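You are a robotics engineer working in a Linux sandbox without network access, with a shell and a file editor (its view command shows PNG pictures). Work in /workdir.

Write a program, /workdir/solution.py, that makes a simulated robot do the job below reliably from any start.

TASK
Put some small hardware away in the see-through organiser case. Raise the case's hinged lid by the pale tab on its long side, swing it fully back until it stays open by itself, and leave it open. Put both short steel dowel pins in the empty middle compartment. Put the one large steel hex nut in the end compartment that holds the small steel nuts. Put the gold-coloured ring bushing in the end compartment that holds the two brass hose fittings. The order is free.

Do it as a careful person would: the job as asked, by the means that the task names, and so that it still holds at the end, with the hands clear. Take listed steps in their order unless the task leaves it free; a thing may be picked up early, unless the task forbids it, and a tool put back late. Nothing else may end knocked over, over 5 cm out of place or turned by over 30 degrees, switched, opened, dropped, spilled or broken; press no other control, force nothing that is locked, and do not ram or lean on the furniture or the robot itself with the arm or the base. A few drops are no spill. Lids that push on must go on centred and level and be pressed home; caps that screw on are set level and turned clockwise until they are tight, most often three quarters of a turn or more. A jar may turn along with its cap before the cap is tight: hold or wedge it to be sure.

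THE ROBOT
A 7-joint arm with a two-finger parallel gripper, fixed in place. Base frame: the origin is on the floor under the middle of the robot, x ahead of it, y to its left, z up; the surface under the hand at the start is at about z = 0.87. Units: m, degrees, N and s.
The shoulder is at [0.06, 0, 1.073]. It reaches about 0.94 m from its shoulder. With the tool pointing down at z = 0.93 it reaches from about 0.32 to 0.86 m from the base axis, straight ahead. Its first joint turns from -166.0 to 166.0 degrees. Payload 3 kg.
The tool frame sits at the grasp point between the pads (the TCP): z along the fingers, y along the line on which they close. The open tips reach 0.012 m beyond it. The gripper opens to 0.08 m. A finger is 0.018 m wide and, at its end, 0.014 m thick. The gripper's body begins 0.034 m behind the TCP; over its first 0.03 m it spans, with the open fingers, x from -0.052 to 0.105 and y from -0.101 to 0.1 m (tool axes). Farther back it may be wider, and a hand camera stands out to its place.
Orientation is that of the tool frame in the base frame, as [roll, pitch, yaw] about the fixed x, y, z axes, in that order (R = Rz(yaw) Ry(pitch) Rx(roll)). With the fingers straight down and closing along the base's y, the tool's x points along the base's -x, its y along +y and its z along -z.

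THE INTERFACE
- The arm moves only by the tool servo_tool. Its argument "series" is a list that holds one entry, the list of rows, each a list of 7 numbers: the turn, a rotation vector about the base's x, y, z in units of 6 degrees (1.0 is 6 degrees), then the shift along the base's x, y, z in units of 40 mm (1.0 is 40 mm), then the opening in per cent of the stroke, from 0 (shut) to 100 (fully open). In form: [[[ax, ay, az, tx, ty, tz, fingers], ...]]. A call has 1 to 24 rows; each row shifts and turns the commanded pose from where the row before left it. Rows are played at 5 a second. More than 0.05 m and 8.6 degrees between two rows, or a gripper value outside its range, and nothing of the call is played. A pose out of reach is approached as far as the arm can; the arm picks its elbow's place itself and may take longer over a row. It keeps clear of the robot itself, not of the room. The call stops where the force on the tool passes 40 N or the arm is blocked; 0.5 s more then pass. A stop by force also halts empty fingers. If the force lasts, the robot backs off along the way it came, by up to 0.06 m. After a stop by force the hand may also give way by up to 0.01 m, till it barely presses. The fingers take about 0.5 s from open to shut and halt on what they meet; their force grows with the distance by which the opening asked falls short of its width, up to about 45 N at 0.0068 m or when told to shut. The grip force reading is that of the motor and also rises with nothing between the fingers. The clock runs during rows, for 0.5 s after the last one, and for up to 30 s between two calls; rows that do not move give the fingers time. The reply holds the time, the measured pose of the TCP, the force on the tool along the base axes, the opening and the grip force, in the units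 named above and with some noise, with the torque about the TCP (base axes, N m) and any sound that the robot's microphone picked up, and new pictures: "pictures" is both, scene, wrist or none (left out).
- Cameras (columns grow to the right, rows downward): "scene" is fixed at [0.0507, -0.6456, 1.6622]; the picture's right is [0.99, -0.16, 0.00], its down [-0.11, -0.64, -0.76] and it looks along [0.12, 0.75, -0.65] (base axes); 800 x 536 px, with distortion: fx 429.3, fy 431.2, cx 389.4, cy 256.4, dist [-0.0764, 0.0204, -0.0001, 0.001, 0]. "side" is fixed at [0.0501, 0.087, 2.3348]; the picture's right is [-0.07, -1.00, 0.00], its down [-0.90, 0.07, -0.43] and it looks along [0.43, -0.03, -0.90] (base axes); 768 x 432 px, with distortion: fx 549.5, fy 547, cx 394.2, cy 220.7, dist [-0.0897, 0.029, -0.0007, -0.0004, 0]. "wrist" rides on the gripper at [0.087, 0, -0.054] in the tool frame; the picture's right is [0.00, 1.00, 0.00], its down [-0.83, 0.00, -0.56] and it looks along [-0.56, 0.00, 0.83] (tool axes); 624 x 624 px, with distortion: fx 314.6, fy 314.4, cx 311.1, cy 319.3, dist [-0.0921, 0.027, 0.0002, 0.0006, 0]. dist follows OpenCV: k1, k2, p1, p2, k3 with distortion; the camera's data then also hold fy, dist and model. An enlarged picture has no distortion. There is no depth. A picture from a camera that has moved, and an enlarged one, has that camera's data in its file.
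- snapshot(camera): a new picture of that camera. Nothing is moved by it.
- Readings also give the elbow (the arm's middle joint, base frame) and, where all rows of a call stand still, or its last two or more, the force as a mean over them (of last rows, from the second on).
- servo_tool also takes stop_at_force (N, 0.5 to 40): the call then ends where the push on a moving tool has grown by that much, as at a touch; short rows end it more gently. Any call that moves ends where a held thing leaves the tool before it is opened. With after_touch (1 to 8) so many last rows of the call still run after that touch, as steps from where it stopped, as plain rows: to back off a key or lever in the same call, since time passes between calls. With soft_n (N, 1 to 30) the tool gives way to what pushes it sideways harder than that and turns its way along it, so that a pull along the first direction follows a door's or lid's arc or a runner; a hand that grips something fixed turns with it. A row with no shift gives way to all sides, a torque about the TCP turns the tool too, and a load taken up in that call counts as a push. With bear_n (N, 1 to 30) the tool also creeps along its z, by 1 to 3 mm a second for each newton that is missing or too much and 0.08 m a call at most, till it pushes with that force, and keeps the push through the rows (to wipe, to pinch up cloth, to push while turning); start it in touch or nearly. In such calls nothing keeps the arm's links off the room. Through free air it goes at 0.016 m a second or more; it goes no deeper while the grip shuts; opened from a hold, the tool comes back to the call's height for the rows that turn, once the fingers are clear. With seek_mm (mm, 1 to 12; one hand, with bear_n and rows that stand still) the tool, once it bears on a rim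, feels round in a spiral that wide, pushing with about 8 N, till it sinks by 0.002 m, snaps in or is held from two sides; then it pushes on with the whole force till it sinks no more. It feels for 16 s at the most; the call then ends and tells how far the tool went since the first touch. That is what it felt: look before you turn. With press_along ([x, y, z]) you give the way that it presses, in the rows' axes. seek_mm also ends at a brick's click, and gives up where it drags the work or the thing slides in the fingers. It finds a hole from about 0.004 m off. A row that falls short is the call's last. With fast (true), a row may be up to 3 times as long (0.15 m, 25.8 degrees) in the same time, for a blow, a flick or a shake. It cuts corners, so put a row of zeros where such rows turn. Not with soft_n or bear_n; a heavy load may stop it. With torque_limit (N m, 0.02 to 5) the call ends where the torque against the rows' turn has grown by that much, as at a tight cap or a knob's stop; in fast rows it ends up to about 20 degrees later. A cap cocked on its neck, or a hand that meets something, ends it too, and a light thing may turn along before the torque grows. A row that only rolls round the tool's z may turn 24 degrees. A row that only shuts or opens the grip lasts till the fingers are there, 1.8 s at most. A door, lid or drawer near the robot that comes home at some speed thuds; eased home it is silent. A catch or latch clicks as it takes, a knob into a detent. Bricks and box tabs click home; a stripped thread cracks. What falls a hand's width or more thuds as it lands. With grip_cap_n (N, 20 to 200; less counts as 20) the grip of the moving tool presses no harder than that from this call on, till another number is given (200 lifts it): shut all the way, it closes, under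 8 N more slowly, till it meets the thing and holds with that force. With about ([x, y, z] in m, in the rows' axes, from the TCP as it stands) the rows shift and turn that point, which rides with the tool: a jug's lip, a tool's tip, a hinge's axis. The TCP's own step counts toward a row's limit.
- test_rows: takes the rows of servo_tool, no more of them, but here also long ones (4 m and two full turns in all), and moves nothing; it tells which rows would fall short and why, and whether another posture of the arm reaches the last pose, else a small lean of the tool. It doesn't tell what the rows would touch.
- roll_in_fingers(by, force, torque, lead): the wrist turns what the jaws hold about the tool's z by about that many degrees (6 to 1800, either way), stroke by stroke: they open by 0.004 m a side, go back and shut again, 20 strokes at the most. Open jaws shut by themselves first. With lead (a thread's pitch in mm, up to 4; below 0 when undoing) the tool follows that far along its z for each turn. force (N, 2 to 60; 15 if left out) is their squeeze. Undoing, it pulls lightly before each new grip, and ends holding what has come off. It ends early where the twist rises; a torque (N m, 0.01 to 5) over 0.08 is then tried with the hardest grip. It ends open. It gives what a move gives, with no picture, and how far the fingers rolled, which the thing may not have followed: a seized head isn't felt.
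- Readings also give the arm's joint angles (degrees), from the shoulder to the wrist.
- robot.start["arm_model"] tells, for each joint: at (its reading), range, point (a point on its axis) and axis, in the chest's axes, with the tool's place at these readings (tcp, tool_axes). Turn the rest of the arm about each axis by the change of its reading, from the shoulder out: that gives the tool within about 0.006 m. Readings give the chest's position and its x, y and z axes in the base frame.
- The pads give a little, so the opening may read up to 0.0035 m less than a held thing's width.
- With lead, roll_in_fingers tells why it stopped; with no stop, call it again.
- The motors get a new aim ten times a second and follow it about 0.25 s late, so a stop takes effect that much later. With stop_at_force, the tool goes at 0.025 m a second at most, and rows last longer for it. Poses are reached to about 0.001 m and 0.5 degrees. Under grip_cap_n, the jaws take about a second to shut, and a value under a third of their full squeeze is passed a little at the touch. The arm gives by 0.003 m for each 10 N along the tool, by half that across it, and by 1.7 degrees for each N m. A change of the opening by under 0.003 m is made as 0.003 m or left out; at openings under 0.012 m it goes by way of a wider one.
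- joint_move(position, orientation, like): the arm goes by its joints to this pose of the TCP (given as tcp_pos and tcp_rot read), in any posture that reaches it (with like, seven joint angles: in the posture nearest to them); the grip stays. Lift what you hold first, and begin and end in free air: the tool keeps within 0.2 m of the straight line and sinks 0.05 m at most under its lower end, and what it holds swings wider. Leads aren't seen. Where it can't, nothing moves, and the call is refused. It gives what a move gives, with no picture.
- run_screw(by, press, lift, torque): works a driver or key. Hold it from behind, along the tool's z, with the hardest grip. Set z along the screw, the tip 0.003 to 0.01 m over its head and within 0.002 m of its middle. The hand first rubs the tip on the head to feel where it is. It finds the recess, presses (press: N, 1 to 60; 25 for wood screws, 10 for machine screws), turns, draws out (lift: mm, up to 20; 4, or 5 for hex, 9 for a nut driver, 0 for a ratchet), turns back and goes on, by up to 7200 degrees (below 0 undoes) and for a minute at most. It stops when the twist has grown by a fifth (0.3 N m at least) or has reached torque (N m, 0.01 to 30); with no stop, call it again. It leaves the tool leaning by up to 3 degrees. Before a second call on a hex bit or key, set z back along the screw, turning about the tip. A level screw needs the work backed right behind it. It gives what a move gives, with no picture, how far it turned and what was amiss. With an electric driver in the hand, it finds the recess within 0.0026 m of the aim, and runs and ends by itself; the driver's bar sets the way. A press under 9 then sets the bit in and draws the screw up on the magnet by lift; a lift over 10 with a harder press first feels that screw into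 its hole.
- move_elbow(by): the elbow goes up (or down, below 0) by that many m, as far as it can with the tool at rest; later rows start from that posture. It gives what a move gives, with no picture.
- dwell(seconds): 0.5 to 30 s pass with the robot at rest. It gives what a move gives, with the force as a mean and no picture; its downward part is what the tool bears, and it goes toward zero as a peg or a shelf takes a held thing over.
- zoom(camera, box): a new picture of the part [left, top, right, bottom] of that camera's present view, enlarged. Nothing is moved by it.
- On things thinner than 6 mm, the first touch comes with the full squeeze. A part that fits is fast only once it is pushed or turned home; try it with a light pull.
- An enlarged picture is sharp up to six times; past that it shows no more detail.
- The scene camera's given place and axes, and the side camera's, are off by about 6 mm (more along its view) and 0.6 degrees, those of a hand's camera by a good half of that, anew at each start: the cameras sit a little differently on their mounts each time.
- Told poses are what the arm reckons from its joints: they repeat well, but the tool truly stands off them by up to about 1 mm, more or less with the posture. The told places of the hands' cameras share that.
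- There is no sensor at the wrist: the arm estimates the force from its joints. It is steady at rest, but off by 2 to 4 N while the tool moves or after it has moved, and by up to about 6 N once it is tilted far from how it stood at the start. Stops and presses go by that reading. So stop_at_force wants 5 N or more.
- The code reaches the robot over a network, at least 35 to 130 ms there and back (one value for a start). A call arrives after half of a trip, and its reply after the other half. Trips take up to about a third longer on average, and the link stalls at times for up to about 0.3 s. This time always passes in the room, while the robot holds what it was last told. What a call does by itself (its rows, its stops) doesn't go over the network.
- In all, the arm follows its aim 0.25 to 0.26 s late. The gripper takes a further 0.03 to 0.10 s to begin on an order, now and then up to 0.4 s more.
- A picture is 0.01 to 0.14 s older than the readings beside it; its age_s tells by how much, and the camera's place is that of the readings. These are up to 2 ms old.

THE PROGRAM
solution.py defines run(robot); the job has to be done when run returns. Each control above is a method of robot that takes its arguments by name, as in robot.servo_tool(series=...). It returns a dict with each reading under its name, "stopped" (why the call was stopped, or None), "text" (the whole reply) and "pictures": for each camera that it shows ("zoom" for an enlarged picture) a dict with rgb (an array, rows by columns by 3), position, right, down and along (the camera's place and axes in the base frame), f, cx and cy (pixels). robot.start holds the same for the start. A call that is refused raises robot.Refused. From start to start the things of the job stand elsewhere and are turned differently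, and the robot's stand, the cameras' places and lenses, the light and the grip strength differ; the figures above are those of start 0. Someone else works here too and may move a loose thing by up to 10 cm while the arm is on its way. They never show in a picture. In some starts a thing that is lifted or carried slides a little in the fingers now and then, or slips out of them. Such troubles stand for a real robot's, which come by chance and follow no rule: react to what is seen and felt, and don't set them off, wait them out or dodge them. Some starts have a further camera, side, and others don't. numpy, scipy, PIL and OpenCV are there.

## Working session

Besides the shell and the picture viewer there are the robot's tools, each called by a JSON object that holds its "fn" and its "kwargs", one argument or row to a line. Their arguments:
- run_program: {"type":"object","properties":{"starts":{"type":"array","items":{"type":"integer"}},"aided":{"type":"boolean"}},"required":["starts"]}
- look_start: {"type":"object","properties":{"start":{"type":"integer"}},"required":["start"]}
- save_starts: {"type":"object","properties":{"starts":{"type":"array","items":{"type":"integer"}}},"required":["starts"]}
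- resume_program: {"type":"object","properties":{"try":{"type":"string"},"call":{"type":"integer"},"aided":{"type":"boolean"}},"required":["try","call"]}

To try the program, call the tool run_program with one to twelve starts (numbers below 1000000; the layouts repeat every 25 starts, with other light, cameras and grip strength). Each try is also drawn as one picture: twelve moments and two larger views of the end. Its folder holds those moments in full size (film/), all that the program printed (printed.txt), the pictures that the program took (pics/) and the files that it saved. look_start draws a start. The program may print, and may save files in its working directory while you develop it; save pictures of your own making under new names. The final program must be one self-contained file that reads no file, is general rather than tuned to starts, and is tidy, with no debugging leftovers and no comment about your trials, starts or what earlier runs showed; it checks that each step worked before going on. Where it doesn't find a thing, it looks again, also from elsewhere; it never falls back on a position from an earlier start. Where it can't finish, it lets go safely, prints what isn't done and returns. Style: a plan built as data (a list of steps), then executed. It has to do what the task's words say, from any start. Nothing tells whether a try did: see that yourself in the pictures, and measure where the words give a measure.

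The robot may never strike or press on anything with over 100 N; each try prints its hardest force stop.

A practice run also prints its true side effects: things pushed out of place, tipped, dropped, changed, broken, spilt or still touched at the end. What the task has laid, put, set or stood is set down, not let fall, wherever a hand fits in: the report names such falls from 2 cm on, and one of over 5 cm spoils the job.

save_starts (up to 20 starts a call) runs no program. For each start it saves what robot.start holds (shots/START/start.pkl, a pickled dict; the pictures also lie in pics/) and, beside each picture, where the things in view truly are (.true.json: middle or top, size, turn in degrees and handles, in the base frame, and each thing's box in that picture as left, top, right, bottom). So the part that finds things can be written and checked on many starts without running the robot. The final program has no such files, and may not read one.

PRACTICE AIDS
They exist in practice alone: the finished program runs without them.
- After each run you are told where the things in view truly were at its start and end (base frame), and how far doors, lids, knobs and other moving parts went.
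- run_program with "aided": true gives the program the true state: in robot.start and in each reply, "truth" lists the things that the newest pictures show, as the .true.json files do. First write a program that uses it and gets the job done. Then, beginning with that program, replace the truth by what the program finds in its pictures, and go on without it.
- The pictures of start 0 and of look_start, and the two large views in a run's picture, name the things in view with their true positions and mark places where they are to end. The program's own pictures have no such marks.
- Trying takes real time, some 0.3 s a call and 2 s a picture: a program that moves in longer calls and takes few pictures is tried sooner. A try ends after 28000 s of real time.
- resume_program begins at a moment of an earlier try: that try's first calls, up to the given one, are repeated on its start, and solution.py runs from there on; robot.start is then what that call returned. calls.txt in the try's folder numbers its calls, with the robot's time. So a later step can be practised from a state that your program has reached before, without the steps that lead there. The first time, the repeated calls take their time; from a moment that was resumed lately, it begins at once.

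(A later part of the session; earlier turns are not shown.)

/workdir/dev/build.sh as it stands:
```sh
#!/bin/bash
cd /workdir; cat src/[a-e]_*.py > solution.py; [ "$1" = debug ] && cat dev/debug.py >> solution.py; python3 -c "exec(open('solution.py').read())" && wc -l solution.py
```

```bash
cd /workdir && sed -n 420,850p solution.py
```

```text
    far_and_wide = grid(np.zeros(3), 0.11, 0.005).reshape(-1, 3)
    displaced = ((replace(case, yaw=case.yaw + yaw), far_and_wide) for yaw in np.arange(-30, 31, 2))
    for search in (in_place, displaced):
        ranked = sorted((best_shift(*each) for each in search), key=lambda pair: -pair[0])
        fits = [fit_case([view], guess, [0.01, 0.01, 0, 2, 3, 0, 0]) for _, guess in ranked[:3]]
        found = max(fits, key=lambda fit: rim_share(view, fit))
        if rim_share(view, found) > 0.7:
            return found
    return None


def brass_seen(view, case, left):
    """How much of an end compartment's floor is covered by something yellow."""
    back, aside = np.mgrid[-0.11:0.11:0.002, -0.052:0.052:0.002]
    yellow, seen = view.sample(yellowness(np.log(view.rgb + 8)), case.point(back, left + aside, 0.012))
    return np.mean((yellow - np.median(yellow) > 0.3) & seen)


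# ---------------------------------------------------------------- the loose parts

@dataclass(frozen=True)
class Kind:
    """A prism with a bore; the radii go to its corners."""
    name: str
    sides: int
    radius: float
    bore: float
    length: float
    golden: bool = False

    @property
    def width(self):
        return 2 * self.radius * np.cos(np.pi / self.sides)


PIN = Kind("dowel pin", 24, 0.006, 0.0, 0.045)
NUT = Kind("hex nut", 6, 0.011, 0.0055, 0.010)
BUSHING = Kind("ring bushing", 24, 0.014, 0.0095, 0.025, golden=True)

# How each may rest: its kind, whether its axis lies level, the yaws to try, and a handicap
# for the shapes that other things are easily taken for.
POSTURES = [(PIN, True, range(0, 180, 5), 0.0),
            (NUT, False, range(0, 60, 10), 0.03), (NUT, True, range(0, 180, 10), 0.18),
            (BUSHING, False, [0], 0.12), (BUSHING, True, range(0, 180, 10), 0.12)]
FAIR_MATCH, GOOD_MATCH = 0.22, 0.28


@dataclass(frozen=True, eq=False)
class Part:
    """A part at rest. `yaw` is the way of its axis if it lies, else that of a corner."""
    kind: Kind
    foot: np.ndarray
    yaw: float
    lying: bool
    match: float = 0.0

    @property
    def height(self):
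        return self.kind.width if self.lying else self.kind.length

    @property
    def centre(self):
        return self.foot + UP * self.height / 2

    @property
    def axis(self):
        return level(self.yaw) if self.lying else UP

    def lies_like(self, other):
        """Whether a grasp chosen for the other would do for this one, with a small shift."""
        folds = 2 if self.lying else self.kind.sides
        return (self.lying == other.lying and np.linalg.norm(self.foot - other.foot) < 0.008
                and abs(wrap((self.yaw - other.yaw) * folds)) < 12 * folds)

    def ring(self, size, end):
        """The corners of a polygon of this radius on one end (+1 or -1) of the part."""
        first = level(self.yaw + 90 * self.lying)
        angles = np.linspace(0, 2 * np.pi, self.kind.sides, endpoint=False)[:, None]
        spokes = np.cos(angles) * first + np.sin(angles) * np.cross(self.axis, first)
        return self.centre + end * self.axis * self.kind.length / 2 + size * spokes

    def corners(self):
        return np.vstack([self.ring(self.kind.radius, end) for end in (1, -1)])


def along_outline(polygon, count):
    """Evenly spread points on a closed 2-D polygon, and the outline's normal at each."""
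    sides = np.roll(polygon, -1, axis=0) - polygon
    ends = np.cumsum(np.linalg.norm(sides, axis=1))
    run = (np.arange(count) + 0.5) / count * ends[-1]
    index = np.searchsorted(ends, run)
    ways = unit(sides[index])
    points = polygon[index] + sides[index] - ways * (ends[index] - run)[:, None]
    normals = ways[:, ::-1] * [1, -1]
    return points, normals * np.sign(np.sum(normals * (points - points.mean(axis=0))))


class Patch:
    """A close view of one spot, redrawn on a level plane, in which parts are matched by edges."""
    STEP, HALF = 0.00025, 0.06

    def __init__(self, view, spot):
        self.eye, self.spot = view.place, spot
        self.middle = spot + 0.008 * UP
        points = grid(self.middle, self.HALF, self.STEP)
        self.colour = view.sample(np.log(view.rgb + 8), points)[0]
        shade, seen = view.sample(view.shade, points)
        detail = cv2.GaussianBlur(shade, (0, 0), 1.3) - cv2.GaussianBlur(shade, (0, 0), 3.0)
        rows, columns = np.gradient(detail)
        power = rows ** 2 + columns ** 2
        floor = max(3 * np.median(power), 0.003 ** 2)
        ways = np.dstack([rows ** 2 - columns ** 2, 2 * rows * columns]) * (seen / (power + floor))[..., None]
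        ways = cv2.GaussianBlur(ways, (0, 0), 1.5)
        self.edges = np.dstack([ways, np.linalg.norm(ways, axis=2)]).astype(np.float32)

    def pixels(self, points):
        rays = points - self.eye
        flat = self.eye + rays * ((self.middle - self.eye)[2] / rays[:, 2:])
        return (flat - self.middle)[:, :2] / self.STEP + len(self.edges) // 2

    def outline(self, part):
        return cv2.convexHull(self.pixels(part.corners()).astype(np.float32))[:, 0].astype(float)

    def template(self, part):
        """Pixels, and weights on the edge channels: edges on the part, calm around it."""
        facing = unit(self.eye - part.centre) @ part.axis
        lines = [along_outline(self.outline(part), 60)]
        if part.kind is PIN or abs(facing) > 0.3:
            lines += [along_outline(self.pixels(part.ring(size, np.sign(facing))), 40)
                      for size in (part.kind.radius, part.kind.bore) if size]
        if part.kind is PIN:
            run, aside = np.linspace(-0.021, 0.021, 12)[:, None], level(part.yaw + 90)
            up = unit(np.cross(part.axis, np.cross(self.eye - part.centre, part.axis)))
            for angle in (-40, -13, 13, 40):
                stripe = part.centre + PIN.radius * turn(part.axis, angle) @ up + run * part.axis
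                lines.append((self.pixels(stripe), np.tile(aside[:2], (len(run), 1))))
        points, normals = (np.vstack(each) for each in zip(*lines))
        across, along = normals.T
        weights = np.column_stack([across ** 2 - along ** 2, 2 * across * along, 0 * along])
        around_it = np.vstack([lines[0][0] + lines[0][1] * aside / self.STEP
                               for aside in (0.002, 0.004)])
        calm = np.tile([0, 0, -0.7 / len(around_it)], (len(around_it), 1))
        return np.vstack([points, around_it]), np.vstack([weights / len(weights), calm])

    def edges_at(self, pixels):
        return cv2.remap(self.edges, pixels[..., ::-1].astype(np.float32), None, cv2.INTER_LINEAR)

    def match(self, part):
        points, weights = self.template(part)
        return float(np.sum(self.edges_at(points[None]) * weights))

    def slide(self, part, reach):
        """The part, moved by up to `reach` to where it matches best."""
        points, weights = self.template(part)
        span = round(reach / self.STEP)
        windows = np.lib.stride_tricks.sliding_window_view(self.edges, (2 * span + 1,) * 2, (0, 1))
        rows, columns = np.clip(np.round(points).astype(int) - span, 0, len(windows) - 1).T
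        scores = np.tensordot(weights, windows[..., ::2, ::2][rows, columns], 2)
        shift = (2 * np.array(np.unravel_index(scores.argmax(), scores.shape)) - span) * self.STEP
        return replace(part, foot=part.foot + np.r_[shift, 0], match=float(scores.max()))

    def polish(self, part):
        def moved(change):
            return replace(part, foot=part.foot + np.r_[change[:2], 0] * 0.001, yaw=part.yaw + 3 * change[2])

        best = minimize(lambda change: -self.match(moved(change)), np.zeros(3), method="Nelder-Mead",
                        options=dict(initial_simplex=0.6 * np.eye(4, 3), xatol=0.05, fatol=0.002))
        return replace(moved(best.x), match=-best.fun)

    def goldness(self, part):
        """How much yellower the part's place is than the patch as a whole."""
        yellow = yellowness(self.colour)
        inside = np.zeros(yellow.shape, np.uint8)
        cv2.fillConvexPoly(inside, np.round(self.outline(part)[:, ::-1]).astype(np.int32), 1)
        return np.percentile(yellow[inside > 0], 60) - np.median(yellow) if inside.any() else 0.0

    def overrun(self, part):
        """A penalty for lines that go on past a lying part's ends, as those of a rod or a rim do."""
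        way = part.axis[:2]
        outline = self.outline(part)
        middle = outline.mean(axis=0)
        across = np.ptp(outline @ (way[::-1] * [1, -1]))
        lengthwise = np.array([way[1] ** 2 - way[0] ** 2, -2 * way[0] * way[1], 0])
        ends = []
        for out in (way, -way):
            ahead = np.max((outline - middle) @ out) + np.array([0.003, 0.0045, 0.006]) / self.STEP
            aside = np.linspace(-0.5, 0.5, 15) * across
            points = middle + ahead[:, None, None] * out + aside[:, None] * (way[::-1] * [1, -1])
            ends.append(np.sort(np.mean(self.edges_at(points) @ lengthwise, axis=0))[-6:].mean())
        return np.maximum(np.sort(ends) - 0.3, 0) @ [0.5, 0.25]

    def guesses(self, reach=0.018):
        """The best fit of each posture that has the right colour, best first."""
        fits = []
        for kind, lying, yaws, handicap in POSTURES:
            tries = [self.slide(Part(kind, self.spot, yaw, lying), reach) for yaw in yaws]
            part = max((self.polish(each) for each in sorted(tries, key=lambda p: -p.match)[:2]),
                       key=lambda p: p.match)
            if (self.goldness(part) > 0.35) == kind.golden:
                fits.append(replace(part, match=part.match - handicap - lying * self.overrun(part)))
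        return sorted(fits, key=lambda p: -p.match)


def bare_ground(view):
    """A mask of the picture's wide, plain, grey areas: there nothing stands in the line of sight."""
    smooth = cv2.GaussianBlur(np.log(view.rgb + 8), (0, 0), 1.2)
    steep = np.hypot(*np.gradient(smooth.mean(axis=2)))
    tint = cv2.GaussianBlur(smooth - smooth.mean(axis=2, keepdims=True), (0, 0), 1.0)
    usual = np.median(tint[:len(tint) * 6 // 10], axis=(0, 1))
    plain = (steep < 0.022) & (np.linalg.norm(tint - usual, axis=2) < 0.1)
    plain = cv2.morphologyEx(plain.astype(np.uint8), cv2.MORPH_OPEN, np.ones((3, 3)))
    _, labels, stats, _ = cv2.connectedComponentsWithStats(plain, connectivity=4)
    wide = (plain > 0) & (stats[labels, cv2.CC_STAT_AREA] > 6000)
    return cv2.morphologyEx(wide.astype(np.float32), cv2.MORPH_CLOSE, np.ones((7, 7)))


def disc(size):
    return cv2.getStructuringElement(cv2.MORPH_ELLIPSE, (size, size))


def specks(view, centre, half):
    """Spots on the level of `centre` where something small lies on plain ground: (weight, spot)."""
    step = 0.001
    points = grid(centre + 0.008 * UP, half, step)
    colour, seen = view.sample(cv2.GaussianBlur(np.log(view.rgb + 8), (0, 0), 0.7), points)
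    bare = view.sample(bare_ground(view), points)[0] * seen
    shade = colour.mean(axis=2)
    yellow = yellowness(colour)
    small = sum(cv2.morphologyEx(image, how, disc(size)) for image, how, size in (
        (shade, cv2.MORPH_TOPHAT, 15), (shade, cv2.MORPH_BLACKHAT, 19), (yellow, cv2.MORPH_TOPHAT, 35)))
    collar = disc(77).astype(np.float32) - np.pad(disc(65), 6)
    in_view = np.maximum(cv2.filter2D(seen.astype(np.float32), -1, collar), 600)
    alone = cv2.filter2D(bare, -1, collar) / in_view
    stands_out = np.clip(small - np.median(small[seen]), 0, 0.6) * (1 - bare) * seen
    weight = cv2.GaussianBlur(stands_out, (0, 0), 6) * alone ** 2
    peaks = (weight == cv2.dilate(weight, disc(41))) & (weight > 0.01) & seen
    return sorted(zip(weight[peaks], points[peaks] - 0.008 * UP), key=lambda pair: -pair[0])


# ---------------------------------------------------------------- the arm

class Arm:
    """Moves the hand through poses and takes its pictures."""

    def __init__(self, robot):
        self.robot, self.reading = robot, robot.start
        self.opening = STROKE
        self.mount = np.zeros(6)

    @property
    def pose(self):
        return Pose.measured(self.reading)

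    @property
    def gap(self):
        return self.reading["finger_gap"]

    def rows(self, path, step, twist_step, openings=None):
        rows, last = [], self.pose
        for pose, opening in zip(path, openings or [self.opening] * len(path)):
            shift = pose.place - last.place
            twist = Rotation.from_matrix(pose.axes @ last.axes.T).as_rotvec(degrees=True)
            count = int(max(np.linalg.norm(shift) / step, np.linalg.norm(twist) / twist_step)) + 1
            rows += [np.r_[twist / count / 6, shift / count / 0.04, opening / STROKE * 100].tolist()] * count
            last = pose
        return rows

    def play(self, rows, **options):
        """Play rows; returns why they were stopped, or None."""
        for first in range(0, len(rows), 24):
            self.reading = self.robot.servo_tool(series=[rows[first:first + 24]], **options)
            if self.reading["stopped"]:
                return self.reading["stopped"]
        return None

    def follow(self, path, step=0.04, twist_step=7.0, openings=None, **options):
        """Go through these poses; it is Trouble not to arrive at the last."""
        stopped = self.play(self.rows(path, step, twist_step, openings), **options)
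        if openings:
            self.opening = openings[-1]
        if stopped:
            raise Trouble(stopped)
        if np.linalg.norm(path[-1].place - self.pose.place) > 0.006 or self.pose.angle_to(path[-1]) > 4:
            raise FellShort("the arm fell short of a pose")

    def ease_down(self, pose):
        """Go gently to a pose, the last of the way slowly; tells whether the hand met something."""
        return any(self.play(self.rows([stop], step, 3.0), stop_at_force=7)
                   for stop, step in ((pose.moved(0.012 * UP), 0.005), (pose, 0.0015)))

    def travel(self, goal):
        """Go to a pose above the bench; for a wide swing the hand is drawn in and up first."""
        def drawn_in(place):
            return around(bearing(place), np.clip(radius(place), 0.36, 0.55), max(place[2], BENCH_Z + 0.21))

        stops = [self.pose, goal]
        if abs(goal.spin - self.pose.spin) > 25 or abs(bearing(goal.place) - bearing(self.pose.place)) > 10:
            stops[1:1] = [replace(stop, place=drawn_in(stop.place)) for stop in stops]
        self.follow([pose for start, end in zip(stops, stops[1:]) for pose in swing(start, end)])

    def untwist(self):
        """Bring the elbow back over the line to the hand if it has wandered off to one side."""
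        if abs(self.reading["joint angles"][0] - bearing(self.pose.place)) < 50:
            return
        angle = float(min(bearing(self.pose.place), MAST_BEARING - 30))
        rest = Pose(around(angle, 0.42, BENCH_Z + 0.42), angle)
        with suppress(FellShort):
            self.travel(rest)
        if np.linalg.norm(self.pose.place - rest.place) < 0.1:
            orientation = Rotation.from_matrix(rest.axes).as_euler("xyz", degrees=True).tolist()
            with suppress(self.robot.Refused):
                self.reading = self.robot.joint_move(position=rest.place.tolist(), orientation=orientation,
                                                     like=[angle, -20, 0, 105, 0, 95, 0])

    def reaches(self, path):
        """Whether the arm can pass through these poses once it has swung to the first."""
        lead = swing(self.pose, path[0])
        lead = lead[:-1][::len(lead) // 8 + 1]
        reply = self.robot.test_rows(series=[self.rows(lead + path, np.inf, np.inf)])
        short = re.findall(r"\d+", reply.get("would fall short", "").split("(")[0])
        return all(int(row) <= len(lead) for row in short)

    def grip(self, opening):
        self.opening = float(np.clip(opening, 0, STROKE))
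        self.play([[0.0] * 6 + [self.opening / STROKE * 100]])

    def look(self, pose=None):
        """A picture from as near this pose as the arm gets, or from where the hand is."""
        if pose:
            with suppress(FellShort):
                self.travel(pose)
        self.play([[0.0] * 6 + [self.opening / STROKE * 100]], pictures="wrist")
        return View(self.reading["pictures"]["wrist"], self.mount, self.gap)

    def enlarge(self, view, spot):
        """A close view of a spot in the view that the hand has now."""
        pixels = view.project(grid(spot + 0.008 * UP, 0.045, 0.045).reshape(-1, 3))[0]
        low, high = pixels.min(axis=0), pixels.max(axis=0)
        size = int(np.clip((high - low).max(), 80, min(view.shade.shape)))
        left, top = np.clip((low + high - size) / 2, 0, np.array(view.shade.shape[::-1]) - size).astype(int)
        reply = self.robot.zoom(camera="wrist", box=[int(left), int(top), int(left + size), int(top + size)])
        return Patch(View(reply["pictures"]["zoom"], self.mount, self.gap), spot)


# ---------------------------------------------------------------- choosing a grasp

CARRY_Z = BENCH_Z + 0.13      # the fingertips clear the case's walls
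TIP_ROOM = 0.0027             # between the fingertips and the ground when they close
BACK_ROOM = 0.26              # behind the case's middle; beyond it are shelves and bags
LEANS = (0, 5, 10, 20, 30, 40, 45, 50, -10, -20)    # the hand's body clears the bench at each


@dataclass(frozen=True, eq=False)
class Grasp:
    pose: Pose
    opening: float
    width: float              # of the part, once it is held


def closing_lines(part):
    """The ways to close on a part: (direction, how awkward it is, the part's width when held)."""
    kind = part.kind
    if part.lying:
        across = [(part.yaw + 90 + askew, (askew / 25) ** 2, kind.width) for askew in range(-50, 51, 10)]
        endwise = [(part.yaw + askew, 0.8 + (askew / 10) ** 2, kind.length) for askew in range(-15, 16, 5)]
        return across + endwise
    if kind is NUT:
        return [(part.yaw + flat + askew, (askew / 20) ** 2, kind.width)
                for flat in (30, 90, 150) for askew in range(-20, 21, 10)]
    return [(direction, 0.0, kind.width) for direction in range(0, 180, 10)]


def grasp_pose(part, heading, lean, ahead):
    """The pose with the pads `ahead` of the part's middle and their lowest corner just off the ground.

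    A pin is taken a little off its middle, so that two of them find room end to end.
    """
    axes = Pose(part.foot, heading, lean).axes
    lowest = np.min(finger_points(0) @ axes[2])
    aim = part.foot + ahead * level(heading)
    if part.kind is PIN:
        aim += 0.004 * (part.axis @ level(heading)) * part.axis
    return Pose(at_height(aim - 0.004 * axes[:, 2], part.foot[2] + TIP_ROOM - lowest), heading, lean)


def rank_grasps(part, view, case):
    """The grasps of a part that clear the case, those with most room and least strain first."""
    free = bare_ground(view)
    own = cv2.convexHull(np.round(view.project(part.corners())[0]).astype(np.int32))
    cv2.polylines(cv2.fillConvexPoly(free, own, 1.0), [own], True, 1.0, 13)

    def doubt(points):
        """How much of what is low among these points is not seen to be in free air."""
        shown, seen = view.sample(free, points[None])
        low = np.interp(points[:, 2] - part.foot[2], [0.025, 0.05, 0.2], [1.0, 0.03, 0.0])
        return np.sum((1 - shown[0] * seen[0]) * low)

    ranked = []
    for (direction, awkward, width), flip, lean, ahead in product(
            closing_lines(part), (90, -90), LEANS, (0, 0.005, -0.005)):
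        pose = grasp_pose(part, direction + flip, lean, ahead)
        entry = pose.backed_to(CARRY_Z)
        if not (pose.is_workable and entry.is_workable):
            continue
        opening = min(np.ptp(part.corners() @ level(direction)) + 0.018, STROKE)
        fingers, body = pose.points(finger_points(opening)), pose.points(HAND_BODY)
        swept = np.vstack([np.vstack([fingers, body]) + share * (entry.place - pose.place)
                           for share in (0, 0.3, 0.6, 1)])
        room = case.clearance(swept)
        if room < 0.004:
            continue
        winding, stretch = abs(pose.spin - np.mean(SPIN_RANGE)), max(pose.stretch, entry.stretch)
        strain = max(0, (stretch - 0.67) / 0.035, (stretch - 0.703) / 0.005, (0.26 - pose.stretch) / 0.04,
                     (winding - 145) / 8)
        cost = (awkward + (lean / (30 if lean > 0 else 15)) ** 2 + (ahead / 0.004) ** 2
                + 0.5 * (winding / 150) ** 4 + strain ** 2
                + 3 * max(0, 1 - room / 0.02) ** 2 + 40 * max(0, case.local(swept)[:, 0].max() - BACK_ROOM)
                + 0.1 * doubt(fingers) + 0.05 * doubt(body)
                + 0.5 * case.hides(pose.backed(0.05).points(CAMERA), part.foot))
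        ranked.append((cost, Grasp(pose, opening, width)))
    return [grasp for _, grasp in sorted(ranked, key=lambda pair: pair[0])]


# ---------------------------------------------------------------- the job

OPEN_LID = 125.0              # beyond this angle the lid has fallen back and stays

# From where the bench is searched: distance, height and lean, and a heading counted from the case's.
WIDE, NEAR, FAR = (0.46, 0.41, 0), (0.33, 0.29, 10), (0.54, 0.29, -10)
STATIONS = [(WIDE, 35), (NEAR, 15), (FAR, 45), (WIDE, 68), (NEAR, 55), (FAR, 22), (FAR, 70),
            (WIDE, 0), (WIDE, -35), (NEAR, -20), (FAR, -25), (NEAR, -55)]
```

```bash
cd /workdir && sed -n 850,1254p solution.py
```

```text
            (WIDE, 0), (WIDE, -35), (NEAR, -20), (FAR, -25), (NEAR, -55)]

# The swing of the lid: its angle, the fingers' slant toward the hinge, the hand's sideways
# lean, the opening, and how far the grasp point lies beyond the tab's edge.
LID_SWING = np.array([
    (0, 65, 45, 0.080, 0.001), (4, 65, 45, 0.080, 0.001), (10, 63, 45, 0.080, 0.001),
    (20, 58, 45, 0.070, 0.001), (35, 48, 40, 0.050, 0.002), (50, 38, 30, 0.035, 0.003),
    (65, 28, 20, 0.025, 0.004), (80, 22, 10, 0.020, 0.005), (90, 22, 5, 0.020, 0.005),
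    (95, 24, 5, 0.022, 0.005), (100, 27, 5, 0.025, 0.005), (105, 31, 5, 0.028, 0.005)])


def under_tab(case, side, angle):
    """The pose and opening that put the lower finger under the tab at this angle of the lid."""
    slant, lean, opening, beyond = (np.interp(angle, LID_SWING[:, 0], column) for column in LID_SWING.T[1:])
    edge = replace(case, lid=angle).on_lid(TAB_REACH, 0.0, -0.003)
    square = Pose(edge, case.yaw - 90 * side, 0.0, -side * slant)
    return replace(square.moved(square.axes @ [0, side * opening / 2, beyond]), lean=lean), opening


def viewpoints(spot, case):
    """Poses that look down on a spot of the bench from close by, those that see past the case first."""
    angle, distance = bearing(spot), radius(spot)
    poses = []
    for aside, up in ((0, 0.2), (50, 0.17), (-50, 0.17)):
        pose = Pose(around(angle, np.clip(distance - 0.02, 0.33, 0.72), BENCH_Z + up), angle + aside,
                    -np.clip((distance - 0.62) * 100, 0, 20))
        while case.clearance(pose.points(np.vstack([HAND_BODY, finger_points(STROKE)]))) < 0.03:
            pose = pose.moved(0.02 * UP)
        poses.append(pose)
    return sorted(poses, key=lambda pose: case.hides(pose.points(CAMERA), spot))


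class Job:
    """What is known of the scene, and the steps of the work."""

    def __init__(self, robot):
        self.arm = Arm(robot)
        self.case = None
        self.compartments = {}    # name: how far to the left of the case's middle it lies
        self.sightings = []       # parts glimpsed on the bench
        self.doubted = []         # places where a last look missed the thing it expected
        self.tried = []           # poses of the grasps tried so far
        self.released = []        # parts that left the hand over the case
        self.inside = []          # parts seen in the compartment that was checked last
        self.held = None          # the part in the hand as it lay, and the pose that took it

    def doubt(self, name, place):
        """Stop when a last look misses a thing, unless a fresh search has shown it still there."""
        if all(np.linalg.norm(place - other) > 0.005 for other in self.doubted):
            self.doubted.append(place)
            raise Trouble(f"the {name} is no longer where it was")

    # ------------------------------------------------------------ the case and its lid

    def find_case(self):
        """Find the shut case, then measure it, and the camera's mount, from several sides."""
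        arm, best = self.arm, (0.0, None)
        for distance, angle in product((0.46, 0.36), (0, 35, -35, 70, -70)):
            view = arm.look(Pose(around(angle, distance, BENCH_Z + 0.41), angle))
            best = max(best, search_case(view), key=lambda found: found[0])
            if best[0] > 0.7:
                break
        share, case = best
        if share < 0.45:
            raise Trouble("the case is not to be seen")
        views = [arm.look(Pose(case.point(back, left, up), case.yaw + heading, lean))
                 for back, left, up, heading, lean in (
                     (-0.04, -0.04, 0.35, 90, 0), (-0.04, 0, 0.33, 0, 0),
                     (-0.04, 0.04, 0.35, -90, 0), (-0.14, -0.05, 0.30, -90, 35))]
        case = fit_case(views, case, [0.02, 0.02, 0.001, 3, 0, 0.003, 0.4])
        if min(rim_share(view, case) for view in views) < 0.5 or tab_contrast(views[1], case) < 0.1:
            arm.mount[:] = 0
            raise Trouble("the pictures of the case do not agree")
        self.case = case

    def knows_case(self):
        return self.case is not None

    def lid_is_open(self):
        """Look at the lid, and at where the case stands: it is light and may have been shifted."""
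        self.arm.untwist()
        for back, up, lean in ((-0.06, 0.36, -18), (-0.02, 0.33, -25), (-0.12, 0.42, -12)):
            view = self.arm.look(Pose(self.case.point(back, 0, up), self.case.yaw, lean))
            found = follow_case(view, self.case)
            if found:
                shifted_by = np.linalg.norm(found.point(-0.1, 0.1, 0) - self.case.point(-0.1, 0.1, 0))
                self.case = found if shifted_by > 0.004 else replace(self.case, lid=found.lid)
                return found.lid > OPEN_LID
        raise Trouble("the case's lid is not made out")

    def confirm_case(self):
        if rim_share(self.arm.look(), self.case) < 0.8:
            self.doubt("case", self.case.foot)

    def open_lid(self):
        """Hook a finger under the tab and swing the lid past upright, where it sinks back."""
        arm, case = self.arm, self.case
        back = case.axes[0]
        for side in (1, -1):
            hook = under_tab(case, side, 0)[0]
            way_in = [replace(hook, place=hook.place + 0.15 * UP, roll=0.0),
                      hook.moved(0.04 * UP - 0.035 * back), hook.moved(-0.007 * UP - 0.035 * back)]
            if arm.reaches(way_in + [under_tab(case, side, angle)[0] for angle in range(0, 106, 15)]):
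                break
        else:
            raise Trouble("the tab is out of reach")
        arm.grip(STROKE)
        arm.travel(way_in[0])
        self.confirm_case()
        try:
            arm.follow(swing(way_in[0], way_in[1]) + way_in[2:], step=0.02, stop_at_force=15)
            self.confirm_case()
            arm.follow([hook.moved(-0.007 * UP)], step=0.006)
            poses, openings = zip(*(under_tab(case, side, angle) for angle in np.r_[0:5, 6:106:2.75]))
            arm.follow(poses, step=0.02, twist_step=5.0, openings=openings)
            arm.robot.dwell(seconds=1.5)
        finally:
            here = arm.pose.backed(0.025)
            arm.follow([here, here.moved(0.02 * UP - 0.08 * back)], step=0.02)
        arm.grip(STROKE)

    def read_compartments(self):
        """Tell the end compartments apart by the brass fittings in one of them."""
        for back, up in ((-0.05, 0.30), (0.0, 0.34)):
            view = self.arm.look(Pose(self.case.point(back, 0, up), self.case.yaw, 5))
            (least, nuts), (most, fittings) = sorted(
                (brass_seen(view, self.case, left), left) for left in (-COMPARTMENT_PITCH, COMPARTMENT_PITCH))
            if most > 0.005 + 2 * least:
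                self.compartments = {"nuts": nuts, "middle": 0.0, "fittings": fittings}
                return
        raise Trouble("the brass fittings are not made out")

    def knows_compartments(self):
        return bool(self.compartments)

    # ------------------------------------------------------------ finding parts

    def glimpse(self, view, centre, half, kind, count):
        """Enlarge the likeliest specks of a view, note the parts, and stop at one of this kind."""
        spots = [spot for _, spot in specks(view, centre, half)
                 if 0.2 < radius(spot) < 0.98
                 and not self.case.covers(spot) and not self.case.hides(view.place, spot)
                 and all(np.linalg.norm(spot - part.foot) > 0.025 for part in self.sightings)]
        for spot in spots[:count]:
            guesses = self.arm.enlarge(view, spot).guesses()
            if guesses and guesses[0].match > FAIR_MATCH:
                self.sightings.append(guesses[0])
                if guesses[0].kind is kind and guesses[0].match > GOOD_MATCH:
                    return

    def recognise(self, view, spot, kind, least):
        """The part of this kind that lies at a spot of the present view, or None."""
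        guesses = self.arm.enlarge(view, spot).guesses()
        return guesses[0] if guesses and guesses[0].kind is kind and guesses[0].match > least else None

    def examine(self, sighting):
        """Look at a sighting from close by, and from other sides while the match is in doubt."""
        for pose in viewpoints(sighting.foot, self.case):
            view = self.arm.look(pose)
            part = self.recognise(view, sighting.foot, sighting.kind, FAIR_MATCH)
            if not part or part.match > GOOD_MATCH:
                break
        return part, view

    def parts_outside(self, kind, target):
        """Yields the parts of this kind that are still to be put away, each with a close view."""
        arm, yaw = self.arm, self.case.yaw
        stations = [Pose(around(min(yaw + aside, MAST_BEARING), distance, BENCH_Z + up), yaw + aside, lean)
                    for (distance, up, lean), aside in STATIONS]
        for index, station in enumerate([None] + stations):
            if station:
                arm.untwist()
                self.glimpse(arm.look(station), around(station.heading, 0.56, BENCH_Z), 0.42, kind, 8)
            least = GOOD_MATCH if index < 2 else FAIR_MATCH
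            for _ in range(4):
                sighting = max((part for part in self.sightings if part.kind is kind and part.match > least),
                               key=lambda part: part.match, default=None)
                if not sighting:
                    break
                self.sightings.remove(sighting)
                part, view = self.examine(sighting)
                if part and not self.case.covers(part.foot):
                    yield part, view
                else:
                    self.glimpse(view, sighting.foot, 0.2, kind, 5)
        for left in self.compartments.values():
            if left != target:
                yield from self.parts_inside(kind, left)

    def parts_inside(self, kind, left):
        """Yields the parts of this kind on a compartment's floor, each with the view that shows it."""
        case, found = self.case, []
        floor = case.point(0, left, FLOOR_HEIGHT)

        def unclaimed(spot, room):
            back, aside, _ = case.local(spot)
            return (abs(back) < CASE_HALF[0] and abs(aside - left) < COMPARTMENT_PITCH / 2
                    and all(np.linalg.norm(spot - part.foot) > room for part in found))

        for back, up, lean in ((-0.02, 0.2, 0), (0.02, 0.24, 22), (-0.08, 0.22, -8)):
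            view = self.arm.look(Pose(case.point(back, left, up), case.yaw, lean))
            spots = [part.foot for part in self.released if part.kind is kind]
            spots += [spot for _, spot in specks(view, floor, 0.18) if unclaimed(spot, 0)][:5]
            for spot in spots:
                part = unclaimed(spot, 0.012) and self.recognise(view, spot, kind, GOOD_MATCH)
                if part and unclaimed(part.foot, 0.009):
                    found.append(part)
                    yield part, view

    def is_put_away(self, kind, compartment, count):
        """Whether the compartment is seen to hold this many parts of a kind."""
        if not self.held:
            self.arm.opening = STROKE
        if not self.lid_is_open():
            raise Lost("the lid is not open")
        if self.held or sum(part.kind is kind for part in self.released) < count:
            return False
        found = self.parts_inside(kind, self.compartments[compartment])
        self.inside = [part for part, _ in islice(found, count)]
        return len(self.inside) == count

    # ------------------------------------------------------------ moving parts

    def was_tried(self, grasp):
        return any(np.linalg.norm(grasp.pose.place - pose.place) < 0.015 and grasp.pose.angle_to(pose) < 25
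                   for pose in self.tried)

    def choose(self, kind, target):
        """A part that is still to be put away, and a grasp that the arm can make on it."""
        for part, view in self.parts_outside(kind, target):
            for grasp in sorted(rank_grasps(part, view, self.case)[:40], key=self.was_tried):
                if self.arm.reaches([grasp.pose.backed_to(CARRY_Z), grasp.pose]):
                    return part, grasp
        raise Lost(f"no {kind.name} is to be seen where the hand can get at it")

    def confirm_part(self, part):
        """The part as it lies now, seen from just over it unless the case is in the way."""
        view = self.arm.look()
        if not self.case.hides(view.place, part.foot):
            now = self.recognise(view, part.foot, part.kind, FAIR_MATCH)
            if now and now.lies_like(part):
                return now
            self.doubt(part.kind.name, part.foot)
        return part

    def pick(self, part, grasp):
        """Take a part and lift it."""
        arm, sighting = self.arm, replace(part, match=1.0)
        self.sightings.append(sighting)
        self.tried.append(grasp.pose)
        arm.opening = grasp.opening
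        arm.travel(grasp.pose.backed_to(CARRY_Z))
        arm.follow([grasp.pose.backed(0.05)], step=0.01, stop_at_force=10)
        now = self.confirm_part(part)
        pose = grasp.pose.moved(now.foot - part.foot)
        arm.follow([pose.backed(0.04)])
        if arm.ease_down(pose) and arm.pose.place[2] > pose.place[2] + 0.002:
            raise Trouble(f"the hand met something over the {part.kind.name}")
        arm.grip(0)
        if abs(arm.gap - grasp.width) > 0.004:
            arm.grip(grasp.opening)
            raise Trouble(f"the fingers did not close squarely on the {part.kind.name}")
        self.sightings.remove(sighting)
        self.held = now, arm.pose
        self.carry([arm.pose.moved(0.01 * UP), arm.pose.backed_to(CARRY_Z)])

    def carry(self, path):
        try:
            self.arm.follow(path, step=0.03)
        finally:
            self.mind_grip()

    def mind_grip(self):
        """If the held part has slipped out, note where to look for it."""
        self.arm.grip(0)
        if self.arm.gap < 0.004:
            part, self.held = replace(self.held[0], foot=at_height(self.arm.pose.place, BENCH_Z)), None
            self.sightings.append(replace(part, match=1.0))
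            if self.case.covers(part.foot, 0.06):
                self.released.append(replace(part, foot=part.foot + FLOOR_HEIGHT * UP))
            raise Trouble(f"the {part.kind.name} slipped out of the fingers")

    def berth(self, left):
        """The pose over a compartment from which the hand fits down into it, clear of what lies there."""
        case = self.case
        poses = [Pose(at_height(case.point(0, left + 0.021 * side, 0), CARRY_Z), case.yaw - 90 * side, 8)
                 for side in (1, -1)]

        def room(pose):
            return min([0.035] + [np.linalg.norm((pose.place - part.foot)[:2]) for part in self.inside])

        for pose in sorted(poses, key=lambda pose: (-room(pose), abs(pose.spin - self.arm.pose.spin))):
            if self.arm.reaches([pose, pose.moved(-0.115 * UP)]):
                return pose
        raise Trouble("the compartment is out of reach")

    def bring(self, berth, left):
        """Carry the held part round the front of the case, so that it passes over no other compartment."""
        here, case = self.arm.pose, self.case
        back, aside, _ = case.local(here.place)
        lane = -CASE_HALF[0] - 0.065
        stops = [here]
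        if back > lane and abs(aside - left) > 0.08:
            corner = at_height(case.point(lane, np.clip(aside, -0.23, 0.23), 0), CARRY_Z)
            stops.append(Pose(corner, bearing(corner) + here.spin, berth.lean))
        if back < lane or abs(aside - left) > 0.08:
            front = berth.place + lane * case.axes[0]
            stops.append(replace(berth, place=front, heading=bearing(front) + berth.spin))
        stops.append(berth)
        self.carry([pose for start, end in zip(stops, stops[1:]) for pose in swing(start, end)])

    def set_down(self, ground):
        """Lower the held part from where the hand is to the ground, let go and rise again."""
        arm, above = self.arm, self.arm.pose
        part, taken = self.held
        in_hand = np.vstack([(part.corners() - taken.place) @ taken.axes, finger_points(0)])
        landing = replace(above, place=at_height(above.place, ground - np.min(in_hand @ above.axes[2])))
        arm.ease_down(landing.moved(0.0015 * UP))
        self.mind_grip()
        if arm.pose.place[2] - landing.place[2] > 0.016:
            raise Trouble(f"the hand did not get down with the {part.kind.name}")
        arm.grip(arm.gap + 0.016)
        self.held = None
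        self.released.append(replace(part, foot=at_height(above.place, ground)))
        arm.follow([above], step=0.02)

    def put_away(self, kind, compartment, count):
        """Put one more part of a kind into its compartment."""
        left = self.compartments[compartment]
        if not self.held:
            self.pick(*self.choose(kind, left))
        self.bring(self.berth(left), left)
        self.set_down(self.case.foot[2] + FLOOR_HEIGHT)

    def withdraw(self):
        """Bring the hand up out of whatever it is in."""
        here = self.arm.pose
        if here.place[2] < CARRY_Z - 0.005:
            upright = abs(here.lean) < 9 and abs(here.roll) < 9
            out = here.moved((CARRY_Z - here.place[2]) * UP) if upright else here.backed_to(CARRY_Z)
            self.arm.follow([out], step=0.02)

    def empty_hand(self):
        """Lay a part that is still held back where it came from."""
        if self.held:
            part, taken = self.held
            self.arm.travel(taken.backed_to(CARRY_Z))
            self.carry([taken.moved(0.03 * UP)])
            self.set_down(part.foot[2])
            self.withdraw()


# ---------------------------------------------------------------- the plan

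@dataclass(frozen=True)
class Step:
    """`act` is tried until `check` holds. Nothing more is done after a vital step has failed."""
    name: str
    act: Callable
    check: Callable
    arguments: tuple = ()
    attempts: int = 8
    vital: bool = False


PLAN = [
    Step("find the case", Job.find_case, Job.knows_case, attempts=3, vital=True),
    Step("open the lid", Job.open_lid, Job.lid_is_open, attempts=4, vital=True),
    Step("tell the end compartments apart", Job.read_compartments, Job.knows_compartments,
         attempts=2, vital=True),
    Step("put the bushing with the hose fittings", Job.put_away, Job.is_put_away, (BUSHING, "fittings", 1)),
    Step("put the large nut with the small nuts", Job.put_away, Job.is_put_away, (NUT, "nuts", 1)),
    Step("put a pin in the middle compartment", Job.put_away, Job.is_put_away, (PIN, "middle", 1)),
    Step("put the other pin in the middle compartment", Job.put_away, Job.is_put_away, (PIN, "middle", 2)),
    Step("leave the lid open", Job.open_lid, Job.lid_is_open, attempts=2),
]


def achieve(job, step, troubles):
    """Work at one step; returns whether its check holds in the end."""
    for attempts_left in range(step.attempts, -1, -1):
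        try:
            if step.check(job, *step.arguments):
                return True
            if attempts_left:
                step.act(job, *step.arguments)
        except troubles as trouble:
            print(f"{step.name}: {trouble}")
            with suppress(*troubles):
                job.withdraw()
            if isinstance(trouble, Lost):
                break
    with suppress(*troubles):
        job.empty_hand()
    return False


def run(robot):
    job, undone = Job(robot), []
    for index, step in enumerate(PLAN):
        if not achieve(job, step, (Trouble, robot.Refused)):
            undone += PLAN[index:] if step.vital else [step]
            if step.vital:
                break
    print("Not done: " + "; ".join(step.name for step in undone) if undone else "All is put away.")
```

```bash
cd /workdir && cp solution.py dev/solution_25of25.py && sed -i 's/for askew in range(-15, 16, 5)\]/for askew in range(-10, 11, 5)]/' src/d_arm.py && dev/build.sh && diff dev/solution_25of25.py solution.py; ls dev runs | head -60
```

```text
1254 solution.py
784c784
<         endwise = [(part.yaw + askew, 0.8 + (askew / 10) ** 2, kind.length) for askew in range(-15, 16, 5)]
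---
>         endwise = [(part.yaw + askew, 0.8 + (askew / 10) ** 2, kind.length) for askew in range(-10, 11, 5)]
dev:
base.py
build.sh
collect.py
data.py
debug.py
faults.py
kin.py
layouts.py
load.py
mont.py
solution_25of25.py
zooms.py

runs:
002_start0
003_start0
004_start14
005_start4
006_start6
007_start6
008_start25
008_start26
008_start27
008_start28
008_start29
008_start30
008_start31
008_start32
008_start33
008_start34
008_start35
008_start36
009_start0
010_start0
011_start1
011_start14
011_start2
011_start3
011_start5
011_start7
012_start27
012_start34
012_start38
013_start52
013_start54
013_start55
013_start56
013_start58
013_start64
014_start2
015_start109
015_start1210
015_start3311
015_start40412
015_start55
015_start55513
015_start777701
015_start90007
016_start100
```

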